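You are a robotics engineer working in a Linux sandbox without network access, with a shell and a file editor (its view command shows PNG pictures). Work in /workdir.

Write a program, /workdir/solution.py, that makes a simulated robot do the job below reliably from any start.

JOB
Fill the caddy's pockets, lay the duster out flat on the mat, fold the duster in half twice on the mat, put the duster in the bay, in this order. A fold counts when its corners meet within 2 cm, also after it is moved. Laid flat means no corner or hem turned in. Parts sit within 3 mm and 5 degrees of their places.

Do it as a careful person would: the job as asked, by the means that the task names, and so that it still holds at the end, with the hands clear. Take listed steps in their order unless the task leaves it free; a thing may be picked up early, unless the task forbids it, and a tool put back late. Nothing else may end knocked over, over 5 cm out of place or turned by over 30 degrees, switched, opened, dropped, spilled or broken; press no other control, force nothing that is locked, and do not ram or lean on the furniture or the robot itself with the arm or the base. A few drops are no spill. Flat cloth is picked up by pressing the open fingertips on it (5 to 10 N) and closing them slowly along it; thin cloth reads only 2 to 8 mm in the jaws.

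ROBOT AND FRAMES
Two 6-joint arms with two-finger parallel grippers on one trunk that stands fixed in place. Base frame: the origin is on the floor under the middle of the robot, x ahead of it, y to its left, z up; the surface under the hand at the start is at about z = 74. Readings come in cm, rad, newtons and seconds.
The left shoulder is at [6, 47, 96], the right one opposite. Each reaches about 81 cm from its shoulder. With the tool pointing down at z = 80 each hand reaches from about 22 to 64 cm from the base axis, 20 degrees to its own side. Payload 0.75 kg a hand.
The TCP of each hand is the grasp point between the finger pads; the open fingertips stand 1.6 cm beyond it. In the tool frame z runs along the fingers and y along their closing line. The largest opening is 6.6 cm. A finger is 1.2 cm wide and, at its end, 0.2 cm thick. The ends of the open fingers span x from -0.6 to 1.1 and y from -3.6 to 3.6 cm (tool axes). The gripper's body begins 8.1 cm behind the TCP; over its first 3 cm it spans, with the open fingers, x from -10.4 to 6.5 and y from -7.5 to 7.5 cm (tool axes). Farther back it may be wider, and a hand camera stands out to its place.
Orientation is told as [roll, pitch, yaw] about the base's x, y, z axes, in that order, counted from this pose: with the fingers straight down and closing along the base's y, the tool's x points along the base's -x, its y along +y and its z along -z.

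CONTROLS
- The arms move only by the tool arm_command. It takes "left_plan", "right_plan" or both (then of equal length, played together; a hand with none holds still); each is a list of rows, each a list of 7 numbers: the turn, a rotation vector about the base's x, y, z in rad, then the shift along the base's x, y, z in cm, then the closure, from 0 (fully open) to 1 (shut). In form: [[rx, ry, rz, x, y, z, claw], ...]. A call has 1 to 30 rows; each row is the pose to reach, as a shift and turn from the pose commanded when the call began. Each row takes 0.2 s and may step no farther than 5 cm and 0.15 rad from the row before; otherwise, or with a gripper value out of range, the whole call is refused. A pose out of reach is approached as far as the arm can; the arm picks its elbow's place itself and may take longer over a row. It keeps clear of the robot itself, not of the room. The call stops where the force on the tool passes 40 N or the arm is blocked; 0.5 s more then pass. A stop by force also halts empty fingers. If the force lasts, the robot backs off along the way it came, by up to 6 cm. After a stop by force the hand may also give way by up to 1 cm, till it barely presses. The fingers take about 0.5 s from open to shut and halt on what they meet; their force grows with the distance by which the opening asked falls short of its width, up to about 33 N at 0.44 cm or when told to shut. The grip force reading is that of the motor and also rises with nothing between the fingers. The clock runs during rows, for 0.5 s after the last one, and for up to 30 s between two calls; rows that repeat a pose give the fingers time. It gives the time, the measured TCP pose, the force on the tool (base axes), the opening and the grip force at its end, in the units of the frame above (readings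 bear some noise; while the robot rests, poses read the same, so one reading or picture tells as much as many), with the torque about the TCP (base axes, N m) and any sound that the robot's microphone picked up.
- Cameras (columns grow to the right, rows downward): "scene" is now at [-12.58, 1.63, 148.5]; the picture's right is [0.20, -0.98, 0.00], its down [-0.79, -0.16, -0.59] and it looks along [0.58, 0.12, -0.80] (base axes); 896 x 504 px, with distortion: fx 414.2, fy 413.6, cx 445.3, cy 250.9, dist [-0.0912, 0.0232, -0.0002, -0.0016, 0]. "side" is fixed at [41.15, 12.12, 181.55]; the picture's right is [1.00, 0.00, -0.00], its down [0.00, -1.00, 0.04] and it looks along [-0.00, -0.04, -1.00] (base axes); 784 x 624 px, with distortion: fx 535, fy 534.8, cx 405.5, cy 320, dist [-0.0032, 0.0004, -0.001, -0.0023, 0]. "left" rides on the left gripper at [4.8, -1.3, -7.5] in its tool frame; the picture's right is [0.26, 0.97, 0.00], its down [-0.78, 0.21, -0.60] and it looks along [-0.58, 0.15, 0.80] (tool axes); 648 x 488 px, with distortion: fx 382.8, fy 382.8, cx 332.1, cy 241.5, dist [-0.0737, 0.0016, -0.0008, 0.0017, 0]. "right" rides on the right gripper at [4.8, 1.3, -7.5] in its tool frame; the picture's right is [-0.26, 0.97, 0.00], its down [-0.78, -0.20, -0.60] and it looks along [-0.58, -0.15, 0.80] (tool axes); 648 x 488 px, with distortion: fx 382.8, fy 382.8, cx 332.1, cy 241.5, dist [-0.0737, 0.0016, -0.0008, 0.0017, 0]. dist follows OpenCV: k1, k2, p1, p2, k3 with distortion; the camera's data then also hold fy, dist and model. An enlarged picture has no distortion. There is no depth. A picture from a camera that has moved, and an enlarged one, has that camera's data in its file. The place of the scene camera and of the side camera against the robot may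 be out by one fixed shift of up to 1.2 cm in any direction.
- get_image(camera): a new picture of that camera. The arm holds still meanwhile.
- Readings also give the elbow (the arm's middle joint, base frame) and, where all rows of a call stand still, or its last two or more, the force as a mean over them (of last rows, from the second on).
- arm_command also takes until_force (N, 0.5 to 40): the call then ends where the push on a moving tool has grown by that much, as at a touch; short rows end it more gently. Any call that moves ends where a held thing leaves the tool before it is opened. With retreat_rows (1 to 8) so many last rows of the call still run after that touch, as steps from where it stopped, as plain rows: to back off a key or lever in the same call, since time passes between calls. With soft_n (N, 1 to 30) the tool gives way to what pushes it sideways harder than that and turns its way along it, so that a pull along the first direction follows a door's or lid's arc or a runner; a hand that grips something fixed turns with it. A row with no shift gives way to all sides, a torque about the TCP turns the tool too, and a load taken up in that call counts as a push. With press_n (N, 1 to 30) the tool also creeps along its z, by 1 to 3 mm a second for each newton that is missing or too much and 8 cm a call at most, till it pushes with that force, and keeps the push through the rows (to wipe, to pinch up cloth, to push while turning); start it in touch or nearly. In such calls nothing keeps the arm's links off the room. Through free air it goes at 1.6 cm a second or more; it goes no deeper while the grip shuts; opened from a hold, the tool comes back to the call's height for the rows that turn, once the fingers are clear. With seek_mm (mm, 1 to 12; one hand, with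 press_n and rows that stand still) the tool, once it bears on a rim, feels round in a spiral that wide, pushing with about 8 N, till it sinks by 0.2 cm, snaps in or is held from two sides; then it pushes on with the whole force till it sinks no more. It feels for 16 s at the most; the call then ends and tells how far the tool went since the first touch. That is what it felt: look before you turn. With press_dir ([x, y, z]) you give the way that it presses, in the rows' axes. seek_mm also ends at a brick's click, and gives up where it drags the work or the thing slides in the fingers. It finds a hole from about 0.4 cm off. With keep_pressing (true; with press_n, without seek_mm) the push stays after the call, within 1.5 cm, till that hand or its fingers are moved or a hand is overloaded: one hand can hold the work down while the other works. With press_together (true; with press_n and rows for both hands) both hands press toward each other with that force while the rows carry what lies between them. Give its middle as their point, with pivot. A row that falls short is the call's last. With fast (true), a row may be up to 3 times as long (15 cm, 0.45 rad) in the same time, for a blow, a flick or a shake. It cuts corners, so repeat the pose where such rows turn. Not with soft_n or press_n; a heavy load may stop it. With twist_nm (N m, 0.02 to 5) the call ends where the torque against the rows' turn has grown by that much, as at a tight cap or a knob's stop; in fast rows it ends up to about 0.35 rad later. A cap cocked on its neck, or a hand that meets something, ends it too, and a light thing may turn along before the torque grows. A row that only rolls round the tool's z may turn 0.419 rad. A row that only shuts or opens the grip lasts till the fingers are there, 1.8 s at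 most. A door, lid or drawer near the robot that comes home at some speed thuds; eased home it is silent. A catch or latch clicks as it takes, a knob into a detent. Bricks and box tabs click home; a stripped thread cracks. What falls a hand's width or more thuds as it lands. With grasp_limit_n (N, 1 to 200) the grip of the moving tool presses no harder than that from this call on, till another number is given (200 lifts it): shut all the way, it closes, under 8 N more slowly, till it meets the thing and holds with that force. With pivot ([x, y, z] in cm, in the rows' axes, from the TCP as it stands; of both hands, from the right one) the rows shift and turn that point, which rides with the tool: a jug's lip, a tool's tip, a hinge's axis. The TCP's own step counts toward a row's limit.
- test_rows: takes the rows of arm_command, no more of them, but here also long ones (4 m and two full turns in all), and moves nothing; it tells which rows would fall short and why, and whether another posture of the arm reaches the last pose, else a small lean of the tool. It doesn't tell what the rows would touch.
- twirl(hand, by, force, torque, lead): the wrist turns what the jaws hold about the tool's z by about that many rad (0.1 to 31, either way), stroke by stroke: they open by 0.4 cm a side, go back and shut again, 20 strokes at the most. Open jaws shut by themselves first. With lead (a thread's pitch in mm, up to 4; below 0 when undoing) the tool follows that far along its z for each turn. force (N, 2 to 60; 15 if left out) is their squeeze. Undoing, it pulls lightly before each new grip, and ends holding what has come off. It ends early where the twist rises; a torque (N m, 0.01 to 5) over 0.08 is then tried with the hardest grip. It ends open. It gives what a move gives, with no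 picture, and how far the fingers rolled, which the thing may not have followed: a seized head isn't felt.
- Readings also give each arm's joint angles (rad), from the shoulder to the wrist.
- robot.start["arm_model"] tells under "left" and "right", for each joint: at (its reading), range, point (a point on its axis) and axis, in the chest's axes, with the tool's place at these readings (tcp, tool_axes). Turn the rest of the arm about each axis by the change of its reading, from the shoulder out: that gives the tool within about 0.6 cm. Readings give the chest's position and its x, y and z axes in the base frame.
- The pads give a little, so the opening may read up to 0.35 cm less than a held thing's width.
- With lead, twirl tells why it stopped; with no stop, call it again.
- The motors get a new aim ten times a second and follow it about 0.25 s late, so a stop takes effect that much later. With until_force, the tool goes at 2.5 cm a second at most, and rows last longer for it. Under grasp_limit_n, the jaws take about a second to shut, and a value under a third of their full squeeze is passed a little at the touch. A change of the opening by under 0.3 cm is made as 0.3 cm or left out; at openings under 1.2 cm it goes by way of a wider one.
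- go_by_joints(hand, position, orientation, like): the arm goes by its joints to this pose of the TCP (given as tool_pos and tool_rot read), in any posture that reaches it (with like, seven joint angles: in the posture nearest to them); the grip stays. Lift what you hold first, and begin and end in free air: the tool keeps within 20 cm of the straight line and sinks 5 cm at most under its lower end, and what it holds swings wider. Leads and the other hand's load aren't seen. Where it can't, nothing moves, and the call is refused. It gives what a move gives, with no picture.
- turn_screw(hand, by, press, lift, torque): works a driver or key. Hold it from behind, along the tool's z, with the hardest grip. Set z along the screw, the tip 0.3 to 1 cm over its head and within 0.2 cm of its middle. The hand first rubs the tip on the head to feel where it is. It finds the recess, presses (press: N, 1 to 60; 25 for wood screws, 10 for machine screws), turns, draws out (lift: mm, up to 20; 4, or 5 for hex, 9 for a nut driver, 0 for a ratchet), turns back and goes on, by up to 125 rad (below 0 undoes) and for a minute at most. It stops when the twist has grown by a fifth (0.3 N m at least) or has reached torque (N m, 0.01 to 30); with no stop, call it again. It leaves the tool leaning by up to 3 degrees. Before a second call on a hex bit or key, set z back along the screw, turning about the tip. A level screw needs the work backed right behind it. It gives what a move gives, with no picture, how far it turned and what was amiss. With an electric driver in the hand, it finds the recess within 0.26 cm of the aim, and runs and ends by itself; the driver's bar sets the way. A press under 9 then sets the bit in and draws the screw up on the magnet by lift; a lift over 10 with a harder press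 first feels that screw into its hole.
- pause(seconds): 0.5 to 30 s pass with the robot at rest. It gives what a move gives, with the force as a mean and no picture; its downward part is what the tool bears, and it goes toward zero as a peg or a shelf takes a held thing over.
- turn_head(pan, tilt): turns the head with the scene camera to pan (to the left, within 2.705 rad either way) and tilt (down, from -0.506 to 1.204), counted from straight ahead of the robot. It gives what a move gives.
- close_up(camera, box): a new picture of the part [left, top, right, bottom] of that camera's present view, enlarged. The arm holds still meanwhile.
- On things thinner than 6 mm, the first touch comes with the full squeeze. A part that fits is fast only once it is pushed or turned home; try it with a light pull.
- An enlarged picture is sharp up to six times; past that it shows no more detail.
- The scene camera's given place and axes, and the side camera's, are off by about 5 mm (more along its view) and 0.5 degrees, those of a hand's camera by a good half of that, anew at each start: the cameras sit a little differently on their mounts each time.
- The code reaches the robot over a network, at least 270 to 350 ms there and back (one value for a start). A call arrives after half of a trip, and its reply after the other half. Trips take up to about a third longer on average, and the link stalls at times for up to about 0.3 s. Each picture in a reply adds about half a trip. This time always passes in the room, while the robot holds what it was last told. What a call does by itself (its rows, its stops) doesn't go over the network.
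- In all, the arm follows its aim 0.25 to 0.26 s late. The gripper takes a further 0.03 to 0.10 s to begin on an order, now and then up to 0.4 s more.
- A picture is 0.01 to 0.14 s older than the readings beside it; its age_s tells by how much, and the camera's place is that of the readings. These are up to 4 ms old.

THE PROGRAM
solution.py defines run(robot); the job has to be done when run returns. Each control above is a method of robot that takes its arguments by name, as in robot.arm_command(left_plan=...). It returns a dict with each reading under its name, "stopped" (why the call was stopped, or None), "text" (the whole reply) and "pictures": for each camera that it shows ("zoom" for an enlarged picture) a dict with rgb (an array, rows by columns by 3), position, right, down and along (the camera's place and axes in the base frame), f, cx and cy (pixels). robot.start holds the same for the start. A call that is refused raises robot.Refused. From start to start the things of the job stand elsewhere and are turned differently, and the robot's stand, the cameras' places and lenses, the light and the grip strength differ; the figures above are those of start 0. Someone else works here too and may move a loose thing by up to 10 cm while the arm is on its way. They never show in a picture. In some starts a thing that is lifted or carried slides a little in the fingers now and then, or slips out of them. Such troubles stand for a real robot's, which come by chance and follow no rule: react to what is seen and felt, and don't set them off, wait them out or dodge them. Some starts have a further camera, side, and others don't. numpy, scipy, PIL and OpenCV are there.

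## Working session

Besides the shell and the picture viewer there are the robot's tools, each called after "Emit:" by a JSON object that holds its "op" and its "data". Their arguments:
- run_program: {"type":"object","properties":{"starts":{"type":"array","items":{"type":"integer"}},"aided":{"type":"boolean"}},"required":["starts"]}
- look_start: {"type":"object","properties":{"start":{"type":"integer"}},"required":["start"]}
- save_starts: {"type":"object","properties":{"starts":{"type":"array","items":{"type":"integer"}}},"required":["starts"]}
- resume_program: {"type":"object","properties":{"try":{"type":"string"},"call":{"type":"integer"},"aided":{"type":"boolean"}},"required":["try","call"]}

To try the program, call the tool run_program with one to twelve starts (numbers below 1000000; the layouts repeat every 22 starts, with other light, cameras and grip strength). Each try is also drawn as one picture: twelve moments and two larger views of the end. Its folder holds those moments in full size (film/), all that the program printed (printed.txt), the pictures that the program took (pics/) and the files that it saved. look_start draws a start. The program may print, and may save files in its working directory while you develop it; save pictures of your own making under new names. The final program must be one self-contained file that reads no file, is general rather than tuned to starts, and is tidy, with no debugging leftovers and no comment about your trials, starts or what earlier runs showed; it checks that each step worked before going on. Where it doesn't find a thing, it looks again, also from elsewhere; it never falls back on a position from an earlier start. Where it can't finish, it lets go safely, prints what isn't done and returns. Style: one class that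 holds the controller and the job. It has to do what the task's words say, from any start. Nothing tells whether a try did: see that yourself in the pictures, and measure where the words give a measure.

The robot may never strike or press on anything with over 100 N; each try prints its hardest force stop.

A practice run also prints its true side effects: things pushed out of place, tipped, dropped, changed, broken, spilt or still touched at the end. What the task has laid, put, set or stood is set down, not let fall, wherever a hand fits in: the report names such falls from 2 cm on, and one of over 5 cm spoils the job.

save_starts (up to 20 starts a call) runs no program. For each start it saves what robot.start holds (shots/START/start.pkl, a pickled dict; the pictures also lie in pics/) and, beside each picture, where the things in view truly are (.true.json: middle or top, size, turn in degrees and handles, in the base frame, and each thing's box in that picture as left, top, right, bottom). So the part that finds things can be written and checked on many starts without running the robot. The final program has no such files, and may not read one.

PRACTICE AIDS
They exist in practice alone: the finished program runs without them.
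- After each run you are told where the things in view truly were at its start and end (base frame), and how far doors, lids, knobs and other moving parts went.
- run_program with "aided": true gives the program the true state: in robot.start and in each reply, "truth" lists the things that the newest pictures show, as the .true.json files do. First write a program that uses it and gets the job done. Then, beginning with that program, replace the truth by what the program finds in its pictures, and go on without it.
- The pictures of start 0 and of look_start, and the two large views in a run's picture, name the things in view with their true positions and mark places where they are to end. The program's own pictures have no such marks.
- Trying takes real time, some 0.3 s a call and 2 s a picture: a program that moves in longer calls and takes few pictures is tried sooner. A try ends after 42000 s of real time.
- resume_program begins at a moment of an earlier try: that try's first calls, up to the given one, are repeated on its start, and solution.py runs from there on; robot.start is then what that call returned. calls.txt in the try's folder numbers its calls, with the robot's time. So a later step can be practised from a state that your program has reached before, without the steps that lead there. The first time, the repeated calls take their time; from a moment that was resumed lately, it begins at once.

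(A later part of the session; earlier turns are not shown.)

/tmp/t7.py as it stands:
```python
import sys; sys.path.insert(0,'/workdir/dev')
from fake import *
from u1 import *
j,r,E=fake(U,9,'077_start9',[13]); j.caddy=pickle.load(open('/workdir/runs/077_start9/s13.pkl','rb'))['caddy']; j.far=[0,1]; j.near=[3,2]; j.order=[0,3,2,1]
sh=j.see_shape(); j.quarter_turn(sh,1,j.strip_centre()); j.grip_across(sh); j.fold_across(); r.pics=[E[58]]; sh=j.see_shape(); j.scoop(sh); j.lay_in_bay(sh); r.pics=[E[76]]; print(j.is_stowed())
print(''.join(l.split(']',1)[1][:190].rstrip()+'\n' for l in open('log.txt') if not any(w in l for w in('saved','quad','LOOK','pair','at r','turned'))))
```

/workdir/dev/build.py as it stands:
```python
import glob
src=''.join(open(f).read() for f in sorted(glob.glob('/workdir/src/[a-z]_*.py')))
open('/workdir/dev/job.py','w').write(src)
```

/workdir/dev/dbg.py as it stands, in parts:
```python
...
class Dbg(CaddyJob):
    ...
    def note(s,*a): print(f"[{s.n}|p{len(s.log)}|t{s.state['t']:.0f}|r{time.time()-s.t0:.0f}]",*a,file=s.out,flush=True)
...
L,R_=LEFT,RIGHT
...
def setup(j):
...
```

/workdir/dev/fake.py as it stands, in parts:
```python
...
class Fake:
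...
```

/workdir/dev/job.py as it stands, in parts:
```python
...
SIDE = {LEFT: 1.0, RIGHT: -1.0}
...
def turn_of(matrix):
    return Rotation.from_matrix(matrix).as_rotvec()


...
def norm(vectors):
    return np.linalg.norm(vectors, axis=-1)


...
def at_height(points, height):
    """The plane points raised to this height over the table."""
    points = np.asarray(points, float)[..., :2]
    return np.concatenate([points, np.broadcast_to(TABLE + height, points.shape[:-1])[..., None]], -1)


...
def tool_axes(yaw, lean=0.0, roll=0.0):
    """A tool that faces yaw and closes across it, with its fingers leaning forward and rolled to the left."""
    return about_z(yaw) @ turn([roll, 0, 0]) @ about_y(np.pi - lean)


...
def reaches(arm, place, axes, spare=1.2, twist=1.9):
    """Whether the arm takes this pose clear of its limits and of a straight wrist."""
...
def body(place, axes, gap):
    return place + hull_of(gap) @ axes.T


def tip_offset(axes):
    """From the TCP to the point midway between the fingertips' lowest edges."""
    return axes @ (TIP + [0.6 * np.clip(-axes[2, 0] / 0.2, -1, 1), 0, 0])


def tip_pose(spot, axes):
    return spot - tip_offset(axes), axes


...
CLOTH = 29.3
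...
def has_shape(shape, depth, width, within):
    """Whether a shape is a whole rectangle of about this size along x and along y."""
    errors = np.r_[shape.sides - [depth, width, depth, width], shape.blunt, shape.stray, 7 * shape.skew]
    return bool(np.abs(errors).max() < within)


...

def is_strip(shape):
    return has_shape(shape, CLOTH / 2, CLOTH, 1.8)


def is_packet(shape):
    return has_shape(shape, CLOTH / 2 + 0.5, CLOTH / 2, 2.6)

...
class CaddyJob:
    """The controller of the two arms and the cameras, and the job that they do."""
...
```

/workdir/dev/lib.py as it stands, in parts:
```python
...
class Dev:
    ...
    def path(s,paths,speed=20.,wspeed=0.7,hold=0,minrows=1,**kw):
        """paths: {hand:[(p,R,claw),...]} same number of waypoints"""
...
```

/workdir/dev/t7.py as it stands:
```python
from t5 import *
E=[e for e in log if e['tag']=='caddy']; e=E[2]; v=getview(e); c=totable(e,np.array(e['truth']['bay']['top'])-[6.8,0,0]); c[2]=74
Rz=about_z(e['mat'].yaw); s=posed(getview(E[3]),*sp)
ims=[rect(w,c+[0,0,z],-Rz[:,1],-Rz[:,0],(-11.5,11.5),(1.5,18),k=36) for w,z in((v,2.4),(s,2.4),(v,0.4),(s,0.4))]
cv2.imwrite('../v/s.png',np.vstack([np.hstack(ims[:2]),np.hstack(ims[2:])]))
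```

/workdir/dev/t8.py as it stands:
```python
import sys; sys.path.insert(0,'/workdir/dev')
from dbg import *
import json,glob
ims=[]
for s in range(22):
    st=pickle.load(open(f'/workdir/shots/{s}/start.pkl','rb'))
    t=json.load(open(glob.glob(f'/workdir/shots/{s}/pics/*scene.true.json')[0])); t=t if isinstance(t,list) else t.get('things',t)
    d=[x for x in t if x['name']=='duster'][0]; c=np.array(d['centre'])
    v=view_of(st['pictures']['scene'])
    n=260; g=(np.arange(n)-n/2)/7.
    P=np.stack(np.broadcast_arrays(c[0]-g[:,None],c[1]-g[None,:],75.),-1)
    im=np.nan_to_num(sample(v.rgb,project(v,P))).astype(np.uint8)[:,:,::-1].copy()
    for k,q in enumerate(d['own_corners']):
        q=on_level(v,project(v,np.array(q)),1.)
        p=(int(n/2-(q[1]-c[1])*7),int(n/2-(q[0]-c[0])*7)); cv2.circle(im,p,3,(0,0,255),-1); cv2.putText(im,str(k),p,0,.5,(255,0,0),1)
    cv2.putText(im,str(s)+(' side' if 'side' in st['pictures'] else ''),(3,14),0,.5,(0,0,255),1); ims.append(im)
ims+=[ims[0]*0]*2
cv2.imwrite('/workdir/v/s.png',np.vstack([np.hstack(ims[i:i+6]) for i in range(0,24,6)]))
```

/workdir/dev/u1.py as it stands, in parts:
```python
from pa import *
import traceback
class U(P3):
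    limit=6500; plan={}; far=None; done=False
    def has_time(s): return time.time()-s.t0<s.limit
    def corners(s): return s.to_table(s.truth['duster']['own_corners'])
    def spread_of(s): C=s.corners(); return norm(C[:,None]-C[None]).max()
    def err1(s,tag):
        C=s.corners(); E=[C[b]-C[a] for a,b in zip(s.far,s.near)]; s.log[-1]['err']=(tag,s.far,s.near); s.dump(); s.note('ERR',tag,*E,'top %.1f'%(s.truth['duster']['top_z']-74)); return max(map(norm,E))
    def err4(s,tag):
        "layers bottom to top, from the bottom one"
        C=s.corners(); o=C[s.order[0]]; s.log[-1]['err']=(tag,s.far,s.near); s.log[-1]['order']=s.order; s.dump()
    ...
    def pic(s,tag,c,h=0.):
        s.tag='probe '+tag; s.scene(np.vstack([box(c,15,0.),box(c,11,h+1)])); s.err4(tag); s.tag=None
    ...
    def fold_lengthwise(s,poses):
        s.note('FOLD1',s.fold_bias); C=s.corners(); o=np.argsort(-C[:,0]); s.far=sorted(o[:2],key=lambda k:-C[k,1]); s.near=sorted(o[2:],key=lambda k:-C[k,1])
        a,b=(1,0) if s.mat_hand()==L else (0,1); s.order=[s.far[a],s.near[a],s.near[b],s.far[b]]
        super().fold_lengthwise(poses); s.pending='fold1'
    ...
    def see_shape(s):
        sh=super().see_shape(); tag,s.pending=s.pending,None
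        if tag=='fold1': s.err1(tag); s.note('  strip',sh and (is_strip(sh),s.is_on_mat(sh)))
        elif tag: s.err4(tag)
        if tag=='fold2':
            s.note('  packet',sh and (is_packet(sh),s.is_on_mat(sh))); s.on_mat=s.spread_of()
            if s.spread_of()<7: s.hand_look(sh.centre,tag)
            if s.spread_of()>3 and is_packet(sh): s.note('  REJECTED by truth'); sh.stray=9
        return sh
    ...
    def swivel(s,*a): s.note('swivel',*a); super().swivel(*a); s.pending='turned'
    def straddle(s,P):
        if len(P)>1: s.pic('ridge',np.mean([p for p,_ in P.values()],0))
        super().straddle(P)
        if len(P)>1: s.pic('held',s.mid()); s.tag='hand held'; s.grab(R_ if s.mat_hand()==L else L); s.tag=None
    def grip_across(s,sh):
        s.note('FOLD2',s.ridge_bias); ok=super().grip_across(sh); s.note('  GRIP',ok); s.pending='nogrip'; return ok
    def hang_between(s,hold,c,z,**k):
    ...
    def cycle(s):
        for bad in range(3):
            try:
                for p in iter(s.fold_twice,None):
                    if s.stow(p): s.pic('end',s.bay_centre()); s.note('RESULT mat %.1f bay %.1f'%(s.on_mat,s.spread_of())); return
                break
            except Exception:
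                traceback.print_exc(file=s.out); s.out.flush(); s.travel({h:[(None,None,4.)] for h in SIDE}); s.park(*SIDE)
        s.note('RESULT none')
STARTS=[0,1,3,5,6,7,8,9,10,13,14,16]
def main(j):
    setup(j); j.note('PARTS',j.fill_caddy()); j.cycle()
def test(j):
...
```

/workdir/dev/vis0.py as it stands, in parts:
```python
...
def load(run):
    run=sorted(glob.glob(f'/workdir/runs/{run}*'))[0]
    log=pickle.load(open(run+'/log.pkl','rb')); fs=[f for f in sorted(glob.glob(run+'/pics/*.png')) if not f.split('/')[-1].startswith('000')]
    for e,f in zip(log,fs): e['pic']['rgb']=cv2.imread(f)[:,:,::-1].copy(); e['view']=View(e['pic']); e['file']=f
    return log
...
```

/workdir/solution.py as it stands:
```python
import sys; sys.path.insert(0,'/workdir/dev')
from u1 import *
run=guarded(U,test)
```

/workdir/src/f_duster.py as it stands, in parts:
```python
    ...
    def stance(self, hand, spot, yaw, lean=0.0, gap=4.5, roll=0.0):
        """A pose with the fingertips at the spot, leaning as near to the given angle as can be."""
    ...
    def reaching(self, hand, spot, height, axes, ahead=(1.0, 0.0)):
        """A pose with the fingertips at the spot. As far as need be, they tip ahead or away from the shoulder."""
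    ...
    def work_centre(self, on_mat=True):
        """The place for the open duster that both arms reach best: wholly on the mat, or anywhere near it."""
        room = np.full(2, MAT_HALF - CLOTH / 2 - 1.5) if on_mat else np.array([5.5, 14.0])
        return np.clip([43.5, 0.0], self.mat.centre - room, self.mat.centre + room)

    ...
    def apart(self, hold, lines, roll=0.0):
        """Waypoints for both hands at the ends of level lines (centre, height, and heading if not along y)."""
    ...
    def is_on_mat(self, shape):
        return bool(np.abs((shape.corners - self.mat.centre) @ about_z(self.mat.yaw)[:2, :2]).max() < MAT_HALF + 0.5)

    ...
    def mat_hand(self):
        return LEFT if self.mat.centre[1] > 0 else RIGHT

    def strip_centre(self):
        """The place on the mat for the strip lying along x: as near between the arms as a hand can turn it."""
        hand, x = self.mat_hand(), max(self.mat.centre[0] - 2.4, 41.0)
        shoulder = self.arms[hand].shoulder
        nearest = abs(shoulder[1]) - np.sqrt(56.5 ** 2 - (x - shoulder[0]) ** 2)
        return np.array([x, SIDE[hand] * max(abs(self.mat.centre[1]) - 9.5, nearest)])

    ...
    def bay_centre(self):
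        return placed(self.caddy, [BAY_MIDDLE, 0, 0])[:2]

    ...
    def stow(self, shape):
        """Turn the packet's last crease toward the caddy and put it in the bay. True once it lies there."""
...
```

```bash
cd /workdir; cat dev/sf.py | head -40; python3 - <<'E'
import pickle,numpy as np,sys
sys.path.insert(0,'/workdir/dev')
from job import *
D=pickle.load(open('/tmp/sf.pkl','rb')); print(len(D)); print(D[0])
E
```

```text
import sys,glob,re; sys.path.insert(0,'/workdir/dev')
from dbg import *
rows=[]
for num in sys.argv[1:]:
  for r in sorted(glob.glob(f'/workdir/runs/{num}_start*')):
    T=open(r+'/log.txt').read().split('\n'); E=loadlog(os.path.basename(r)); ns=[int(l[1:].split('|')[0]) for l in T if '] FOLD1' in l]
    for k,n in enumerate(ns):
        D=[e for e in E if e['tag']=='duster']; a=[e for e in D if e['n']<=n][-1]; b=[e for e in D if e['n']>n]
        if not b: continue
        C0,C1=(np.array(e['truth']['duster']['own_corners']) for e in(a,b[0]))
        o=np.argsort(-C0[:,0]); far=sorted(o[:2],key=lambda k:-C0[k,1]); near=sorted(o[2:],key=lambda k:-C0[k,1])
        Er=np.array([(C1[q]-C1[p])[:2] for p,q in zip(far,near)])
        d,f=(find_duster(getview(e),square(e['mat'].centre,[25,62])) for e in(b[0],a)); s=d.shape; f=f.shape
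        rows.append(dict(name=r[-11:].split('/')[-1].replace('start','')+f'.{k}',E=Er,s=s,f=f,outline=d.outline,file=b[0]['file'],flat=a['file'],top=a['truth']['duster']['top_z']-74))
pickle.dump(rows,open('/tmp/sf.pkl','wb'))
for w in sorted(rows,key=lambda w:norm(w['E']).max()):
    s,f=w['s'],w['f']; print('%-9s %.1f'%(w['name'],norm(w['E']).max()),w['E'].ravel().round(1),s.sides.round(1),s.blunt.round(1),'%.1f %.2f'%(s.stray,s.skew),'| flat %.1f %.1f %.1f %.2f top %.1f'%(np.abs(f.sides-CLOTH).max(),f.blunt.max(),f.stray,f.skew,w['top']))
54
{'name': '044_0.0', 'E': array([[-1.1,  0.5],
       [-1. ,  0.4]]), 's': namespace(centre=array([42.41077569, 14.97745982]), size=array([13.92316509, 29.97635928]), yaw=np.float64(0.0004221607231403671), corners=array([[ 4.91689456e+01,  3.00163677e+01],
       [ 3.53753331e+01,  2.98793808e+01],
       [ 3.55716682e+01, -5.24327859e-02],
       [ 4.95142879e+01, -1.89785968e-02]]), sides=array([13.79429264, 29.93245751, 13.94265979, 30.03733156]), blunt=array([0.32778484, 0.09518712, 0.13755962, 0.60400402]), skew=0.009097815752849452, stray=0.5890726076160158), 'f': namespace(centre=array([48.25291013, 14.47360487]), size=array([29.41028651, 29.72237954]), yaw=np.float64(-0.02858318614906274), corners=array([[ 6.30796227e+01,  2.90400953e+01],
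       [ 3.38621382e+01,  2.96671081e+01],
       [ 3.33013384e+01,  4.04850628e-02],
       [ 6.27017063e+01, -8.97332280e-01]]), sides=array([29.22421162, 29.6319302 , 29.41532146, 29.93981281]), blunt=array([0.1603419 , 0.08985376, 0.55822879, 0.5134041 ]), skew=0.01926327532118562, stray=0.6365323223549988), 'outline': array([[ 4.94647608e+01,  3.70092277e+00],
       [ 4.94228631e+01,  3.94668652e+00],
       [ 4.94370952e+01,  4.19602676e+00],
       [ 4.94617618e+01,  4.44480686e+00],
       [ 4.94829108e+01,  4.69387211e+00],
       [ 4.94590490e+01,  4.94165120e+00],
       [ 4.94215826e+01,  5.18803335e+00],
       [ 4.94385143e+01,  5.43733686e+00],
       [ 4.94402922e+01,  5.68667732e+00],
       [ 4.93908320e+01,  5.93160769e+00],
       [ 4.93893133e+01,  6.18110144e+00],
       [ 4.93681781e+01,  6.42919968e+00],
       [ 4.93285880e+01,  6.67527430e+00],
       [ 4.93418780e+01,  6.92478000e+00],
       [ 4.93224068e+01,  7.17296530e+00],
       [ 4.92821387e+01,  7.41893894e+00],
       [ 4.92978718e+01,  7.66823538e+00],
       [ 4.93225732e+01,  7.91701204e+00],
       [ 4.93473603e+01,  8.16578020e+00],
       [ 4.93716434e+01,  8.41459667e+00],
       [ 4.93761681e+01,  8.66403652e+00],
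       [ 4.93265127e+01,  8.90892518e+00],
       [ 4.93261543e+01,  9.15815579e+00],
       [ 4.93502611e+01,  9.40698896e+00],
       [ 4.93750505e+01,  9.65575689e+00],
       [ 4.93998399e+01,  9.90452482e+00],
       [ 4.94246294e+01,  1.01532928e+01],
       [ 4.94494188e+01,  1.04020607e+01],
       [ 4.94742082e+01,  1.06508286e+01],
       [ 4.94989963e+01,  1.08995967e+01],
       [ 4.95229288e+01,  1.11484464e+01],
       [ 4.95176528e+01,  1.13974576e+01],
       [ 4.94693068e+01,  1.16424600e+01],
       [ 4.94767451e+01,  1.18920203e+01],
       [ 4.94705905e+01,  1.21410234e+01],
       [ 4.94225982e+01,  1.23860608e+01],
       [ 4.94304207e+01,  1.26356137e+01],
       [ 4.94233880e+01,  1.28845716e+01],
       [ 4.93759169e+01,  1.31296624e+01],
       [ 4.93852239e+01,  1.33791296e+01],
       [ 4.94097925e+01,  1.36279191e+01],
       [ 4.94323981e+01,  1.38768730e+01],
       [ 4.94162363e+01,  1.41252941e+01],
       [ 4.93739765e+01,  1.43709488e+01],
       [ 4.93888313e+01,  1.46202664e+01],
       [ 4.94135248e+01,  1.48690438e+01],
       [ 4.94342613e+01,  1.51181403e+01],
       [ 4.94061876e+01,  1.53654370e+01],
       [ 4.93727876e+01,  1.56122216e+01],
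       [ 4.93927201e+01,  1.58613788e+01],
       [ 4.94169216e+01,  1.61102031e+01],
       [ 4.94192260e+01,  1.63595271e+01],
       [ 4.93689204e+01,  1.66042773e+01],
       [ 4.93725457e+01,  1.68536585e+01],
       [ 4.93964620e+01,  1.71025102e+01],
       [ 4.94036116e+01,  1.73520265e+01],
       [ 4.93535044e+01,  1.75967911e+01],
       [ 4.93522136e+01,  1.78459599e+01],
       [ 4.93699842e+01,  1.80952390e+01],
       [ 4.93321037e+01,  1.83414856e+01],
       [ 4.93096481e+01,  1.85892996e+01],
       [ 4.93294194e+01,  1.88384864e+01],
       [ 4.93141712e+01,  1.90869443e+01],
       [ 4.92715932e+01,  1.93325327e+01],
       [ 4.92861247e+01,  1.95818852e+01],
       [ 4.92911810e+01,  1.98313316e+01],
       [ 4.92406558e+01,  2.00760342e+01],
       [ 4.92423966e+01,  2.03253213e+01],
       [ 4.92666032e+01,  2.05741451e+01],
       [ 4.92865274e+01,  2.08233030e+01],
       [ 4.92521065e+01,  2.10699328e+01],
       [ 4.92258325e+01,  2.13173547e+01],
       [ 4.92455985e+01,  2.15665418e+01],
       [ 4.92327258e+01,  2.18151380e+01],
       [ 4.91888238e+01,  2.20605666e+01],
       [ 4.91938293e+01,  2.23103297e+01],
       [ 4.91517719e+01,  2.25559610e+01],
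       [ 4.91315136e+01,  2.28043929e+01],
       [ 4.90988928e+01,  2.30513375e+01],
       [ 4.90692275e+01,  2.32984108e+01],
       [ 4.90899316e+01,  2.35475095e+01],
       [ 4.91147397e+01,  2.37962756e+01],
       [ 4.91395648e+01,  2.40450400e+01],
       [ 4.91658475e+01,  2.42936442e+01],
       [ 4.92244847e+01,  2.45358317e+01],
       [ 4.93138924e+01,  2.47690372e+01],
       [ 4.93550134e+01,  2.50153398e+01],
       [ 4.94083456e+01,  2.52588371e+01],
       [ 4.94995878e+01,  2.54914928e+01],
       [ 4.95440885e+01,  2.57370307e+01],
       [ 4.95694304e+01,  2.59857415e+01],
       [ 4.95942469e+01,  2.62345067e+01],
       [ 4.96190634e+01,  2.64832719e+01],
       [ 4.96434082e+01,  2.67320825e+01],
       [ 4.96474383e+01,  2.69814566e+01],
       [ 4.95961167e+01,  2.72259872e+01],
       [ 4.96003080e+01,  2.74753679e+01],
       [ 4.96242328e+01,  2.77242188e+01],
       [ 4.96293488e+01,  2.79736400e+01],
       [ 4.95779518e+01,  2.82181540e+01],
       [ 4.95813142e+01,  2.84674937e+01],
       [ 4.96056446e+01,  2.87163056e+01],
       [ 4.96304527e+01,  2.89650717e+01],
       [ 4.96510388e+01,  2.92141771e+01],
       [ 4.96044379e+01,  2.94562944e+01],
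       [ 4.94303403e+01,  2.96284445e+01],
       [ 4.91894222e+01,  2.96892230e+01],
       [ 4.89400177e+01,  2.96831082e+01],
       [ 4.86915985e+01,  2.96551204e+01],
       [ 4.84421511e+01,  2.96510777e+01],
       [ 4.82003513e+01,  2.97104797e+01],
       [ 4.79939210e+01,  2.98490939e+01],
       [ 4.77924463e+01,  2.99938101e+01],
       [ 4.75486096e+01,  3.00398877e+01],
       [ 4.72992464e+01,  3.00576010e+01],
       [ 4.70495085e+01,  3.00535722e+01],
       [ 4.67999520e+01,  3.00423395e+01],
       [ 4.65503026e+01,  3.00544999e+01],
       [ 4.63009823e+01,  3.00400707e+01],
       [ 4.60518636e+01,  3.00202821e+01],
       [ 4.58022147e+01,  3.00324219e+01],
       [ 4.55527402e+01,  3.00229132e+01],
       [ 4.53047424e+01,  2.99914164e+01],
       [ 4.50558794e+01,  2.99689321e+01],
       [ 4.48062461e+01,  2.99802852e+01],
       [ 4.45567348e+01,  2.99719013e+01],
       [ 4.43087387e+01,  2.99403966e+01],
       [ 4.40598938e+01,  2.99177434e+01],
       [ 4.38102657e+01,  2.99292442e+01],
       [ 4.35607884e+01,  2.99201504e+01],
       [ 4.33125289e+01,  2.98907782e+01],
       [ 4.30629155e+01,  2.98858991e+01],
       [ 4.28132888e+01,  2.98964943e+01],
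       [ 4.25633922e+01,  2.98951914e+01],
       [ 4.23137809e+01,  2.99074721e+01],
       [ 4.20643127e+01,  2.98918014e+01],
       [ 4.18146683e+01,  2.98981196e+01],
       [ 4.15648548e+01,  2.99012717e+01],
       [ 4.13151077e+01,  2.99068492e+01],
       [ 4.10653698e+01,  2.99127444e+01],
       [ 4.08155569e+01,  2.99157842e+01],
       [ 4.05659160e+01,  2.99218097e+01],
       [ 4.03164544e+01,  2.99063100e+01],
       [ 4.00668450e+01,  2.99192467e+01],
       [ 3.98169443e+01,  2.99165880e+01],
       [ 3.95673554e+01,  2.99293441e+01],
       [ 3.93174617e+01,  2.99275788e+01],
       [ 3.90679404e+01,  2.99406445e+01],
       [ 3.88182933e+01,  2.99535456e+01],
       [ 3.85687925e+01,  2.99676596e+01],
       [ 3.83188967e+01,  2.99652283e+01],
       [ 3.80693088e+01,  2.99781553e+01],
       [ 3.78194145e+01,  2.99755670e+01],
       [ 3.75699974e+01,  2.99920893e+01],
       [ 3.73204992e+01,  3.00070743e+01],
       [ 3.70710223e+01,  3.00225816e+01],
       [ 3.68280386e+01,  3.00758330e+01],
       [ 3.66254310e+01,  3.02182159e+01],
       [ 3.64407586e+01,  3.03857412e+01],
       [ 3.62106317e+01,  3.04767780e+01],
       [ 3.59672424e+01,  3.04399250e+01],
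       [ 3.57454066e+01,  3.03252597e+01],
       [ 3.55460907e+01,  3.01754591e+01],
       [ 3.54235079e+01,  2.99614770e+01],
       [ 3.53877372e+01,  2.97144084e+01],
       [ 3.53625972e+01,  2.94656756e+01],
       [ 3.53403240e+01,  2.92166990e+01],
       [ 3.53645074e+01,  2.89690210e+01],
       [ 3.53824647e+01,  2.87208383e+01],
       [ 3.53625185e+01,  2.84716640e+01],
       [ 3.53895203e+01,  2.82242072e+01],
       [ 3.54047557e+01,  2.79758010e+01],
       [ 3.53811563e+01,  2.77269299e+01],
       [ 3.53561570e+01,  2.74781830e+01],
       [ 3.53438310e+01,  2.72287899e+01],
       [ 3.53855302e+01,  2.69825688e+01],
       [ 3.53779364e+01,  2.67331863e+01],
       [ 3.53569378e+01,  2.64841046e+01],
       [ 3.53878715e+01,  2.62369459e+01],
       [ 3.53993603e+01,  2.59882275e+01],
       [ 3.53760382e+01,  2.57393206e+01],
       [ 3.53856249e+01,  2.54904735e+01],
       [ 3.54184346e+01,  2.52434488e+01],
       [ 3.53976891e+01,  2.49943481e+01],
       [ 3.53880449e+01,  2.47448963e+01],
       [ 3.54308899e+01,  2.44987661e+01],
       [ 3.54199825e+01,  2.42493205e+01],
       [ 3.53999645e+01,  2.40001907e+01],
       [ 3.54338073e+01,  2.37532312e+01],
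       [ 3.54419638e+01,  2.35043292e+01],
       [ 3.54230142e+01,  2.32551227e+01],
       [ 3.54571993e+01,  2.30081914e+01],
       [ 3.54647503e+01,  2.27592697e+01],
       [ 3.54404381e+01,  2.25104564e+01],
       [ 3.54206913e+01,  2.22613227e+01],
       [ 3.54547639e+01,  2.20143759e+01],
       [ 3.54625975e+01,  2.17654587e+01],
       [ 3.54382809e+01,  2.15166459e+01],
       [ 3.54132208e+01,  2.12679051e+01],
       [ 3.53929180e+01,  2.10187905e+01],
       [ 3.54263463e+01,  2.07717776e+01],
       [ 3.54354994e+01,  2.05228940e+01],
       [ 3.54159010e+01,  2.02737065e+01],
       [ 3.54491766e+01,  2.00266767e+01],
       [ 3.54587068e+01,  1.97778029e+01],
       [ 3.54345706e+01,  1.95289723e+01],
       [ 3.54243136e+01,  1.92795028e+01],
       [ 3.54672981e+01,  1.90333507e+01],
       [ 3.54578174e+01,  1.87838816e+01],
       [ 3.54472850e+01,  1.85344139e+01],
       [ 3.54898075e+01,  1.82882161e+01],
       [ 3.54812210e+01,  1.80387841e+01],
       [ 3.54602656e+01,  1.77896992e+01],
       [ 3.54901713e+01,  1.75423786e+01],
       [ 3.55036711e+01,  1.72937740e+01],
       [ 3.54800107e+01,  1.70449073e+01],
       [ 3.54549535e+01,  1.67961662e+01],
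       [ 3.54332915e+01,  1.65471407e+01],
       [ 3.54595911e+01,  1.62995272e+01],
       [ 3.54767870e+01,  1.60512038e+01],
       [ 3.54537269e+01,  1.58022892e+01],
       [ 3.54316140e+01,  1.55532994e+01],
       [ 3.54548433e+01,  1.53054391e+01],
       [ 3.54752060e+01,  1.50573554e+01],
       [ 3.54526560e+01,  1.48084003e+01],
       [ 3.54300239e+01,  1.45594517e+01],
       [ 3.54497705e+01,  1.43113141e+01],
       [ 3.54737126e+01,  1.40635007e+01],
       [ 3.54517777e+01,  1.38144959e+01],
       [ 3.54341456e+01,  1.35652838e+01],
       [ 3.54695554e+01,  1.33184132e+01],
       [ 3.54753295e+01,  1.30693985e+01],
       [ 3.54523527e+01,  1.28204651e+01],
       [ 3.54651231e+01,  1.25717785e+01],
       [ 3.54962417e+01,  1.23245046e+01],
       [ 3.54755355e+01,  1.20754010e+01],
       [ 3.54651487e+01,  1.18259321e+01],
       [ 3.55073174e+01,  1.15796604e+01],
       [ 3.54998062e+01,  1.13302479e+01],
       [ 3.54756811e+01,  1.10814163e+01],
       [ 3.54808060e+01,  1.08323740e+01],
       [ 3.55166494e+01,  1.05855298e+01],
       [ 3.54996930e+01,  1.03362929e+01],
       [ 3.54747537e+01,  1.00875399e+01],
       [ 3.54594286e+01,  9.83824523e+00],
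       [ 3.54967407e+01,  9.59152623e+00],
       [ 3.54990044e+01,  9.34239521e+00],
       [ 3.54745890e+01,  9.09359174e+00],
       [ 3.54564968e+01,  8.84439443e+00],
       [ 3.54911072e+01,  8.59742857e+00],
       [ 3.54988336e+01,  8.34845119e+00],
       [ 3.54792813e+01,  8.09925814e+00],
       [ 3.55113691e+01,  7.85203326e+00],
       [ 3.55235832e+01,  7.60326812e+00],
       [ 3.55130368e+01,  7.35374175e+00],
       [ 3.55533976e+01,  7.10728297e+00],
       [ 3.55504123e+01,  6.85792741e+00],
       [ 3.55526403e+01,  6.60874485e+00],
       [ 3.55903306e+01,  6.36204553e+00],
       [ 3.55760712e+01,  6.11268815e+00],
       [ 3.55728812e+01,  5.86337964e+00],
       [ 3.56131694e+01,  5.61690825e+00],
       [ 3.56013221e+01,  5.36748861e+00],
       [ 3.55763795e+01,  5.11873602e+00],
       [ 3.55514475e+01,  4.86998238e+00],
       [ 3.55406991e+01,  4.62052371e+00],
       [ 3.55819050e+01,  4.37412522e+00],
       [ 3.55768357e+01,  4.12476739e+00],
       [ 3.55521379e+01,  3.87599120e+00],
       [ 3.55270986e+01,  3.62724829e+00],
       [ 3.55020594e+01,  3.37850538e+00],
       [ 3.54770201e+01,  3.12976247e+00],
       [ 3.54519809e+01,  2.88101955e+00],
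       [ 3.54269417e+01,  2.63227664e+00],
       [ 3.54019024e+01,  2.38353373e+00],
       [ 3.53768632e+01,  2.13479082e+00],
       [ 3.53518240e+01,  1.88604790e+00],
       [ 3.53267847e+01,  1.63730499e+00],
       [ 3.53017455e+01,  1.38856208e+00],
       [ 3.52767062e+01,  1.13981917e+00],
       [ 3.52516670e+01,  8.91076253e-01],
       [ 3.52272042e+01,  6.42277495e-01],
       [ 3.52319850e+01,  3.93596551e-01],
       [ 3.53584477e+01,  1.85083206e-01],
       [ 3.55845383e+01,  8.45234459e-02],
       [ 3.58328563e+01,  5.82136261e-02],
       [ 3.60821261e+01,  7.07778530e-02],
       [ 3.63302579e+01,  9.82756004e-02],
       [ 3.65771283e+01,  6.57405547e-02],
       [ 3.68190881e+01,  3.51762881e-03],
       [ 3.70674934e+01, -2.33204363e-02],
       [ 3.73170164e+01, -3.86780230e-02],
       [ 3.75666255e+01, -3.38080263e-02],
       [ 3.78144779e+01, -1.52608711e-03],
       [ 3.80642117e+01, -6.21759707e-04],
       [ 3.83137501e+01, -1.57911108e-02],
       [ 3.85632497e+01, -3.16013911e-02],
       [ 3.88127669e+01, -4.71226010e-02],
       [ 3.90625610e+01, -5.30938505e-02],
       [ 3.93107001e+01, -2.44998030e-02],
       [ 3.95599117e+01, -9.54549568e-03],
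       [ 3.98095772e+01, -2.21208422e-02],
       [ 4.00590889e+01, -3.77377580e-02],
       [ 4.03085978e+01, -5.33999542e-02],
       [ 4.05581103e+01, -6.90045956e-02],
       [ 4.08077920e+01, -8.12425831e-02],
       [ 4.10569516e+01, -6.50303530e-02],
       [ 4.13051559e+01, -3.69372529e-02],
       [ 4.15549656e+01, -4.24236572e-02],
       [ 4.18045053e+01, -5.75766082e-02],
       [ 4.20540361e+01, -7.28813804e-02],
       [ 4.23038143e+01, -8.05821492e-02],
       [ 4.25523641e+01, -5.62887077e-02],
       [ 4.28011844e+01, -3.50779503e-02],
       [ 4.30509370e+01, -4.46798174e-02],
       [ 4.33004727e+01, -5.99092575e-02],
       [ 4.35501202e+01, -7.29103500e-02],
       [ 4.37996034e+01, -6.34551229e-02],
       [ 4.40475845e+01, -3.21505694e-02],
       [ 4.42973725e+01, -3.08648072e-02],
       [ 4.45469562e+01, -4.52724166e-02],
       [ 4.47965978e+01, -5.84266865e-02],
       [ 4.50461637e+01, -5.09360071e-02],
       [ 4.52941644e+01, -1.97811764e-02],
       [ 4.55438560e+01, -1.54339763e-02],
       [ 4.57936569e+01, -2.51731337e-02],
       [ 4.60428566e+01, -8.43334093e-03],
       [ 4.62910156e+01,  2.07235349e-02],
       [ 4.65408771e+01,  1.77691360e-02],
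       [ 4.67905726e+01,  5.62236911e-03],
       [ 4.70401541e+01,  1.31111823e-02],
       [ 4.72881772e+01,  4.40966026e-02],
       [ 4.75378199e+01,  5.00406738e-02],
       [ 4.77875129e+01,  3.78097164e-02],
       [ 4.80373837e+01,  3.53295264e-02],
       [ 4.82855615e+01,  6.44032902e-02],
       [ 4.85344593e+01,  8.67890427e-02],
       [ 4.87806833e+01,  1.25968382e-01],
       [ 4.89825228e+01,  2.67459537e-01],
       [ 4.90661136e+01,  4.99740601e-01],
       [ 4.90935737e+01,  7.48193002e-01],
       [ 4.91183583e+01,  9.96961411e-01],
       [ 4.91431363e+01,  1.24573048e+00],
       [ 4.91679143e+01,  1.49449955e+00],
       [ 4.91926923e+01,  1.74326863e+00],
       [ 4.92174703e+01,  1.99203770e+00],
       [ 4.92422483e+01,  2.24080677e+00],
       [ 4.92670382e+01,  2.48957465e+00],
       [ 4.92957467e+01,  2.73787988e+00],
       [ 4.93679176e+01,  2.97626243e+00],
       [ 4.94521802e+01,  3.21091550e+00],
       [ 4.94823282e+01,  3.45880341e+00]]), 'file': '/workdir/runs/044_start0/pics/348_zoom.png', 'flat': '/workdir/runs/044_start0/pics/334_zoom.png', 'top': 0.7000000000000028}
```

```bash
cd /workdir; python3 - <<'E'
p='src/b_cloth.py'; s=open(p).read()
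a='''def is_strip(shape):
    return has_shape(shape, CLOTH / 2, CLOTH, 1.8)
'''
b='''def is_strip(shape):
    """Whether a shape is that of the duster with its halves square on one another, the crease toward the robot."""
    depths, lengths = shape.sides[::2], shape.sides[1::2]
    return bool(np.abs(depths - 14.35).max() < 1.15 and depths.sum() < 29.6 and np.abs(lengths - 29.6).max() < 0.8
                and shape.blunt.max() < 1.2 and shape.stray < 1.3 and shape.skew < 0.09)
'''
assert a in s; open(p,'w').write(s.replace(a,b))
E
python3 dev/build.py; python3 - <<'E'
import pickle,numpy as np,sys
sys.path.insert(0,'/workdir/dev')
from job import *
D=pickle.load(open('/tmp/sf.pkl','rb'))
print(' '.join('%.1f%s'%(norm(w['E']).max(),'+' if is_strip(w['s']) else '-') for w in sorted(D,key=lambda w:norm(w['E']).max())))
E
cat dev/cl3.py | head -90; cat /tmp/t8.py | head -20
```

```text
0.5- 0.5+ 0.6+ 0.6- 0.9- 0.9+ 0.9+ 0.9+ 1.0+ 1.0+ 1.1+ 1.1+ 1.1+ 1.1- 1.1+ 1.1+ 1.2+ 1.2+ 1.2+ 1.3- 1.3+ 1.3+ 1.3+ 1.3+ 1.3+ 1.4+ 1.4+ 1.4+ 1.5- 1.5+ 1.5+ 1.6+ 1.6- 1.9- 1.9- 1.9+ 1.9+ 1.9+ 1.9+ 2.3+ 2.4- 2.6- 2.8- 2.8- 2.9- 3.0- 3.3- 3.5- 3.5+ 4.7- 4.8- 5.0- 5.6- 29.0-
from dbg import *
import job
class D3(Dbg):
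    def play(s,rows,o):
        ok=super().play(rows,o)
        if 'short' in s.state['text']: s.note('   SHORT',' | '.join(l for l in s.state['text'].split('\n') if 'short' in l)[:300])
        return ok
    def take_up(s,hs):
        super().take_up(hs); s.note('  up',*[f"{h[0]} {s.tip(h)} o={s.opening(h)} g={s.state[h+'_grasp_force']}" for h in hs])
    def come_down(s,poses,*a):
        super().come_down(poses,*a)
        for h,(p,R) in poses.items(): s.plan.setdefault(h,p+tip_offset(R)); s.plan.setdefault(h+'y',R[:,1])
        s.dump()
        s.note('  at',*[f"{h[0]} e={s.pose(h)[0]-p} lean={np.degrees(np.arcsin(-R[2,0])):.0f} F={s.state[h+'_wrist_force'][2]}" for h,(p,R) in poses.items()])
    def smooth_out(s,hs,*a):
        s.note('  down',*[f"{h[0]} {s.tip(h)} o={s.opening(h)}" for h in hs]); super().smooth_out(hs,*a)
    def pull_taut(s,hold,*a):
        super().pull_taut(hold,*a); s.note('  width %.1f'%hold.width)
    def best_pair(s,*a):
        b=super().best_pair(*a); s.note('pair',b and (round(b.merit,2),b.way)); return b
    def see_duster(s):
        d=super().see_duster(); s.plan={}
        if d is None: s.note('LOOK none'); return d
        s.log[-1]['plan']=s.plan; s.log[-1]['laid']=s.laid; s.log[-1]['tag']='duster'; s.dump()
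        r=d.shape; t=s.truth.get('duster'); x=''
        if t:
            C=np.array(t['own_corners']); D=norm(C[:,None]-C[None]); x=f'true {t["lies_open"]} top {t["top_z"]-74:.1f} {[round(float(D[i,k]),1) for i,k in((0,1),(1,2),(2,3),(3,0),(0,2),(1,3))]}'
        s.note(f'LOOK {d.area/CLOTH**2:.2f} at',r.centre-s.mat.centre,r.sides,'%.0f'%np.degrees(r.yaw),r.blunt,'%.2f %.2f'%(r.stray,r.skew),x); s.save(f's{s.n}.pkl'); return d
    def dump(s): pickle.dump(s.log,open('log.pkl','wb'))
    def save(s,name):
        for v in s.frame.values(): v.maps.clear()
        pickle.dump({k:v for k,v in vars(s).items() if k not in('robot','out','log','shots')},open(name,'wb'))
import sys; sys.path.insert(0,'/workdir/dev')
from fake import *
from u1 import *
for n in [0,1,3,5,7,6,8,14,9,10,13,16]:
    r=Fake(n,[]); j=CaddyJob(r)
    j.mat,j.scene_fix,errs,_=pickle.load(open(f'/workdir/cache/{n}.pkl','rb'))
    for h in SIDE: j.arms[h].errors=errs[h]
    c=j.strip_centre(); print(n,c,end=' ')
    hold=Bag(facing=True,width=10.8,roll=0.)
    for x,z in ((53,12.8),(45,10.8),(37.5,1.5),(35.5,1.2),(34,1.2)):
        ok=[]
        for hold.roll in np.arange(-.5,.6,.025):
            P=j.apart(hold,[(np.array([x,c[1]]),z)])
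            if all(reaches(j.arms[h],*tip_pose(at_height(*P[h][0][:2]),P[h][0][2])) and j.is_clear(*tip_pose(at_height(*P[h][0][:2]),P[h][0][2]),0.) for h in SIDE): ok.append(hold.roll)
        print(x,'%.2f..%.2f'%(min(ok),max(ok)) if ok else None,end=' | ')
    hold.roll=.2; P=j.apart(hold,[(np.array([37.5,c[1]]),1.5)]); print([inverse(j.arms[h],*tip_pose(at_height(*P[h][0][:2]),P[h][0][2]))-j.arms[h].errors[:6] for h in SIDE])
print(j.arms[L].limits.T)
```

```bash
cd /workdir; python3 - <<'E'
p='dev/u1.py'; s=open(p).read()
def rep(a,b):
    global s
    assert s.count(a)==1,(s.count(a),a); s=s.replace(a,b)
rep("import traceback\n","""import traceback
seen_strip=job.is_strip; job.is_strip=lambda sh: sh.ok
LAY={'A':CaddyJob.lay_path,'B':((18,12,.25),(10.5,10,.4),(3,1.5,.3),(0,1.2,.2))}
BITE={'A':CaddyJob.bites,'B':((1.3,0.,4),(9.,0.,3))}
""")
rep("limit=6500; plan={};","limit=6500; k1=0; k2=0; plan={};")
rep("s.note('FOLD1',s.fold_bias); C=","v='AB'[s.k1%2]; s.k1+=1; s.lay_path=LAY[v]; s.note('FOLD1',v); C=")
rep("if tag=='fold1': s.err1(tag); s.note('  strip',sh and (is_strip(sh),s.is_on_mat(sh)))",
    "if tag=='fold1':\n            e=s.err1(tag); s.note('  strip %.1f'%e,sh and (seen_strip(sh),s.is_on_mat(sh)))\n            if sh: sh.ok=e<2.1 and has_shape(sh,CLOTH/2,CLOTH,2.2)")
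rep("""    def straddle(s,P):
        if len(P)>1: s.pic('ridge',np.mean([p for p,_ in P.values()],0))
        super().straddle(P)
        if len(P)>1: s.pic""","""    def straddle(s,P,*a):
        if a and a[0]==5: s.pic('ridge',np.mean([p for p,_ in P.values()],0))
        super().straddle(P,*a)
        if a: s.pic""")
rep("s.note('FOLD2',s.ridge_bias); ok=","v='AB'[s.k2%2]; s.k2+=1; s.bites=BITE[v]; s.note('FOLD2',v); ok=")
rep("""                    if s.stow(p): s.pic('end',s.bay_centre()); s.note('RESULT mat %.1f bay %.1f'%(s.on_mat,s.spread_of())); return
""","""                    ok=s.stow(p); s.pic('end',s.bay_centre()); s.note('RESULT',ok,'mat %.1f bay %.1f'%(s.on_mat,s.spread_of()))
""")
rep("        s.note('RESULT none')","        s.note('END')")
rep("    setup(j); j.note('PARTS'","    k=STARTS.index(int(os.getcwd().split('start')[-1])); j.k1=k%2; j.k2=k//2%2\n    setup(j); j.note('PARTS'")
open(p,'w').write(s)
E
grep -n "def setup" -A16 dev/dbg.py; grep -n "def guarded" -A16 dev/dbg.py
cat > /tmp/t6.py <<'E'
import sys; sys.path.insert(0,'/workdir/dev')
from fake import *
from u1 import *
def chk(j,hold,end,path):
    for b,z,roll in path:
        P=j.apart(hold,[(end+[b,0],z)],roll); Q={h:j.reaching(h,*P[h][0]) for h in SIDE}
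        print(' ',b,*['%.2f/%.1f'%(norm(turn_of(Q[h][1]@P[h][0][2].T)),norm(Q[h][0]+tip_offset(Q[h][1])-at_height(*P[h][0][:2]))) for h in SIDE],'(%.1f)'%cdist(body(*Q[L],0.),body(*Q[R_],0.)).min(),end='')
    print()
for n in [0,1,7,6,14,9,10]:
    r=Fake(n,[]); os.makedirs(f'/tmp/f_start{n}',exist_ok=True); os.chdir(f'/tmp/f_start{n}'); j=CaddyJob(r)
    j.mat,j.scene_fix,errs,_=pickle.load(open(f'/workdir/cache/{n}.pkl','rb'))
    for h in SIDE: j.arms[h].errors=errs[h]
    j.caddy=(at_height(j.mat.centre+[-.8,-46.5],0.),np.eye(3)); c=j.strip_centre(); m=j.mat_hand()
    print(n,j.mat.centre,c,end=' ')
    for d in (6,-1.2):
        p=j.stance(m,at_height(c+[0,SIDE[m]*d],.4),-SIDE[m]*np.pi/2,gap=6.5); print('  ridge lean',p and np.arcsin(-p[1][2,0]).round(2),end='')
    print('  straddle',[reaches(j.arms[h],*tip_pose(at_height(c+[0,(5.6 if h==m else 3.9)*SIDE[h]],.75),tool_axes(-SIDE[h]*np.pi/2,.75))) for h in SIDE],end='')
    t=np.minimum(c,[44,6.5]); p=j.stance(R_,at_height(t+[0,-6.6],.4),0.,gap=4.1,roll=.05); print('  scoop lean',p and np.arcsin(-p[1][2,0]).round(2))
    chk(j,Bag(facing=True,width=25.7),np.array([max(j.mat.centre[0]-14,34.),j.work_centre()[1]]),LAY['B'])
    chk(j,Bag(facing=True,width=11.2),np.array([34.0, np.clip(0, j.mat.centre[1] - 9.5, j.mat.centre[1] + 9.5)]),((20,15.5,0),(19, 12.8, 0.2), (11, 10.8, 0.3), (3.5, 1.5, 0.16), (0, 1.2, 0.08)))
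E
python3 /tmp/t6.py; python3 /tmp/t7.py | tail -40
```

```text
62:def setup(j):
63-    f=f'/workdir/cache/{start_no()}.pkl'; os.makedirs('/workdir/cache',exist_ok=True)
64-    j.park(L,R_)
65-    if os.path.exists(f):
66-        j.mat,j.scene_fix,errs,j.frame['scene']=pickle.load(open(f,'rb')); j.call('turn_head',pan=-0.1,tilt=0.9)
67-        for h in SIDE: j.arms[h].errors=errs[h]
68-    else:
69-        assert j.find_table()
70-        for h in (R_,L):
71-            j.tag='cal'; ok=j.calibrate(h); a=j.arms[h].errors
72-            j.note(h,ok,len(j.shots[h]),'%.2f'%j.refit_arm(h),np.degrees(a[:6]),a[6:12],np.degrees(a[12:])); j.park(h)
73-        j.frame['scene'].maps.clear()
74-        pickle.dump((j.mat,j.scene_fix,{h:j.arms[h].errors for h in SIDE},j.frame['scene']),open(f,'wb'))
75-    j.tag=None
76-def guarded(cls,body):
77-    def run(robot):
78-        import traceback
76:def guarded(cls,body):
77-    def run(robot):
78-        import traceback
79-        j=cls(robot)
80-        try: body(j)
81-        except Exception: traceback.print_exc(file=j.out); j.out.flush(); print('EXC')
82-    return run
0 [50.9  18.12] [48.5   9.77]   ridge lean -0.02  ridge lean -0.02  straddle [True, True]  scoop lean 0.04
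  18 0.00/0.0 0.30/0.0 (6.8)  10.5 0.00/0.0 0.00/0.0 (6.8)  3 0.07/0.0 0.00/0.0 (6.8)  0 0.00/0.0 0.00/0.0 (6.8)
  20 0.00/0.0 0.15/0.0 (5.5)  19 0.00/0.0 0.00/0.0 (5.5)  11 0.00/0.0 0.00/0.0 (5.5)  3.5 0.00/0.0 0.00/0.0 (5.5)  0 0.00/0.0 0.00/0.0 (5.5)
1 [49.1 13.6] [46.7   7.83]   ridge lean -0.02  ridge lean -0.02  straddle [True, True]  scoop lean 0.22
  18 0.00/0.0 0.07/0.0 (6.8)  10.5 0.00/0.0 0.00/0.0 (6.8)  3 0.15/0.0 0.00/0.0 (6.8)  0 0.08/0.0 0.00/0.0 (6.8)
  20 0.00/0.0 0.08/0.0 (5.5)  19 0.00/0.0 0.00/0.0 (5.5)  11 0.00/0.0 0.00/0.0 (5.5)  3.5 0.00/0.0 0.00/0.0 (5.5)  0 0.00/0.0 0.00/0.0 (5.5)
7 [50.77  7.99] [48.37  9.64]   ridge lean -0.02  ridge lean -0.02  straddle [True, True]  scoop lean 0.1
  18 0.00/0.0 0.00/0.0 (6.8)  10.5 0.00/0.0 0.00/0.0 (6.8)  3 0.07/0.0 0.00/0.0 (6.8)  0 0.00/0.0 0.00/0.0 (6.8)
  20 0.00/0.0 0.00/0.0 (5.5)  19 0.00/0.0 0.00/0.0 (5.5)  11 0.00/0.0 0.00/0.0 (5.5)  3.5 0.00/0.0 0.00/0.0 (5.5)  0 0.00/0.0 0.00/0.0 (5.5)
6 [45.07  8.57] [42.67  4.  ]   ridge lean -0.02  ridge lean -0.02  straddle [True, True]  scoop lean -0.02
  18 0.00/0.0 0.00/0.0 (6.8)  10.5 0.00/0.0 0.00/0.0 (6.8)  3 0.15/0.0 0.00/0.0 (6.8)  0 0.08/0.0 0.00/0.0 (6.8)
  20 0.00/0.0 0.00/0.0 (5.5)  19 0.00/0.0 0.00/0.0 (5.5)  11 0.00/0.0 0.00/0.0 (5.5)  3.5 0.00/0.0 0.00/0.0 (5.5)  0 0.00/0.0 0.00/0.0 (5.5)
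14 [41.34  3.73] [41.    2.64]   ridge lean -0.02  ridge lean -0.02  straddle [True, True]  scoop lean -0.02
  18 0.00/0.0 0.00/0.0 (6.8)  10.5 0.00/0.0 0.00/0.0 (6.8)  3 0.07/0.0 0.00/0.0 (6.8)  0 0.08/0.0 0.00/0.0 (6.8)
  20 0.00/0.0 0.00/0.0 (5.5)  19 0.00/0.0 0.00/0.0 (5.5)  11 0.00/0.0 0.00/0.0 (5.5)  3.5 0.00/0.0 0.00/0.0 (5.5)  0 0.00/0.0 0.00/0.0 (5.5)
9 [39.68 -6.  ] [41.   -2.65]   ridge lean -0.02  ridge lean -0.02  straddle [True, True]  scoop lean -0.02
  18 0.00/0.0 0.00/0.0 (6.8)  10.5 0.00/0.0 0.00/0.0 (6.8)  3 0.00/0.0 0.07/0.0 (6.8)  0 0.00/0.0 0.00/0.0 (6.8)
  20 0.00/0.0 0.00/0.0 (5.5)  19 0.00/0.0 0.00/0.0 (5.5)  11 0.00/0.0 0.00/0.0 (5.5)  3.5 0.00/0.0 0.00/0.0 (5.5)  0 0.00/0.0 0.00/0.0 (5.5)
10 [ 43.66 -11.29] [41.26 -2.87]   ridge lean -0.02  ridge lean 0.04  straddle [True, True]  scoop lean -0.02
  18 0.00/0.0 0.00/0.0 (6.8)  10.5 0.00/0.0 0.00/0.0 (6.8)  3 0.00/0.0 0.07/0.0 (6.8)  0 0.00/0.0 0.00/0.0 (6.8)
  20 0.00/0.0 0.00/0.0 (5.5)  19 0.00/0.0 0.00/0.0 (5.5)  11 0.00/0.0 0.00/0.0 (5.5)  3.5 0.00/0.0 0.00/0.0 (5.5)  0 0.00/0.0 0.00/0.0 (5.5)
False
 swivel [40.87 -2.89] [41.   -2.65] 1.0
 swivel [40.87 -2.89] [41.   -2.65] 1.0
 swivel [40.87 -2.89] [41.   -2.65] 1.0
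 swivel [40.87 -2.89] [41.   -2.65] 1.0
 swivel [40.87 -2.89] [41.   -2.65] 1.0
 FOLD2 A
 ERR ridge max 29.5 top 1.6 [-0.3  0.7] [29.  -0.6] [29.2 -0.8]
   at l e=[ 0. -0.  0.] lean=43 F=-1.1 r e=[0. 0. 0.] lean=43 F=0.3
   up l [41.34  2.11 77.55] o=0.4 g=30 r [40.6  -8.57 77.55] o=0.4 g=30
 ERR held max 29.5 top 1.6 [-0.3  0.7] [29.  -0.6] [29.2 -0.8]
   GRIP True
 ERR hang max 29.5 top 1.6 [-0.3  0.7] [29.  -0.6] [29.2 -0.8]
    H [14.69 14.59 14.59 14.69] width 11.5
 ERR fold2 max 1.5 top 1.9 [-0.  -0.9] [-1.3 -0.2] [-0.9  0.1]
   packet (True, True)
 ERR hand max 1.5 top 1.9 [-0.  -0.9] [-1.3 -0.2] [-0.9  0.1]
   hand [15.46 15.3  13.85 15.61] [1.35 0.18 0.66 0.23] 1.17 0.16
   up r [ 39.63 -11.28  77.2 ] o=0.4 g=30
 SCOOP True
 ERR scoop max 1.5 top 1.9 [-0.  -0.9] [-1.3 -0.2] [-0.9  0.1]
 ERR bay max 4.1 top 2.7 [-0.2 -0.9] [-2.51 -3.19] [-0.7  0.1]
   bay [15.47 16.58 15.46 14.83] [1.6  1.58 1.58 0.07] 1.65 0.09 True [0.13 2.27] -3 over 0.6 true [-0.5  1.7]
 PASS right [  5.94 -44.16] [-0.13 -2.27] draw
 ERR bay max 4.1 top 2.7 [-0.2 -0.9] [-2.51 -3.19] [-0.7  0.1]
   bay [15.46 16.58 15.47 14.84] [1.6  1.57 1.58 0.07] 1.65 0.09 True [0.15 2.37] -3 over 0.6 true [-0.5  1.7]
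 PASS right [  5.96 -44.07] [-0.15 -2.37] draw
 ERR bay max 4.1 top 2.7 [-0.2 -0.9] [-2.51 -3.19] [-0.7  0.1]
   bay [15.46 16.58 15.47 14.84] [1.6  1.57 1.58 0.07] 1.65 0.09 True [0.15 2.37] -3 over 0.6 true [-0.5  1.7]
 PASS right [  5.96 -44.07] [-0.15 -2.37] draw
```

```bash
cd /workdir; sed -i "s/int(os.getcwd().split('start')\[-1\])/int(start_no())/" dev/u1.py; grep -n "def start_no" -A3 dev/dbg.py; sed -i 's/guarded(U,test)/guarded(U,main)/' solution.py; cat solution.py; python3 dev/build.py; python3 -c "import solution"; df -h /workdir | tail -1
```

```text
59:def start_no(): 
60-    import re
61-    return int(re.search(r'start(\d+)',os.getcwd()).group(1))
62-def setup(j):
import sys; sys.path.insert(0,'/workdir/dev')
from u1 import *
run=guarded(U,main)
/dev/vda        252G   17G   65G  21% /
```

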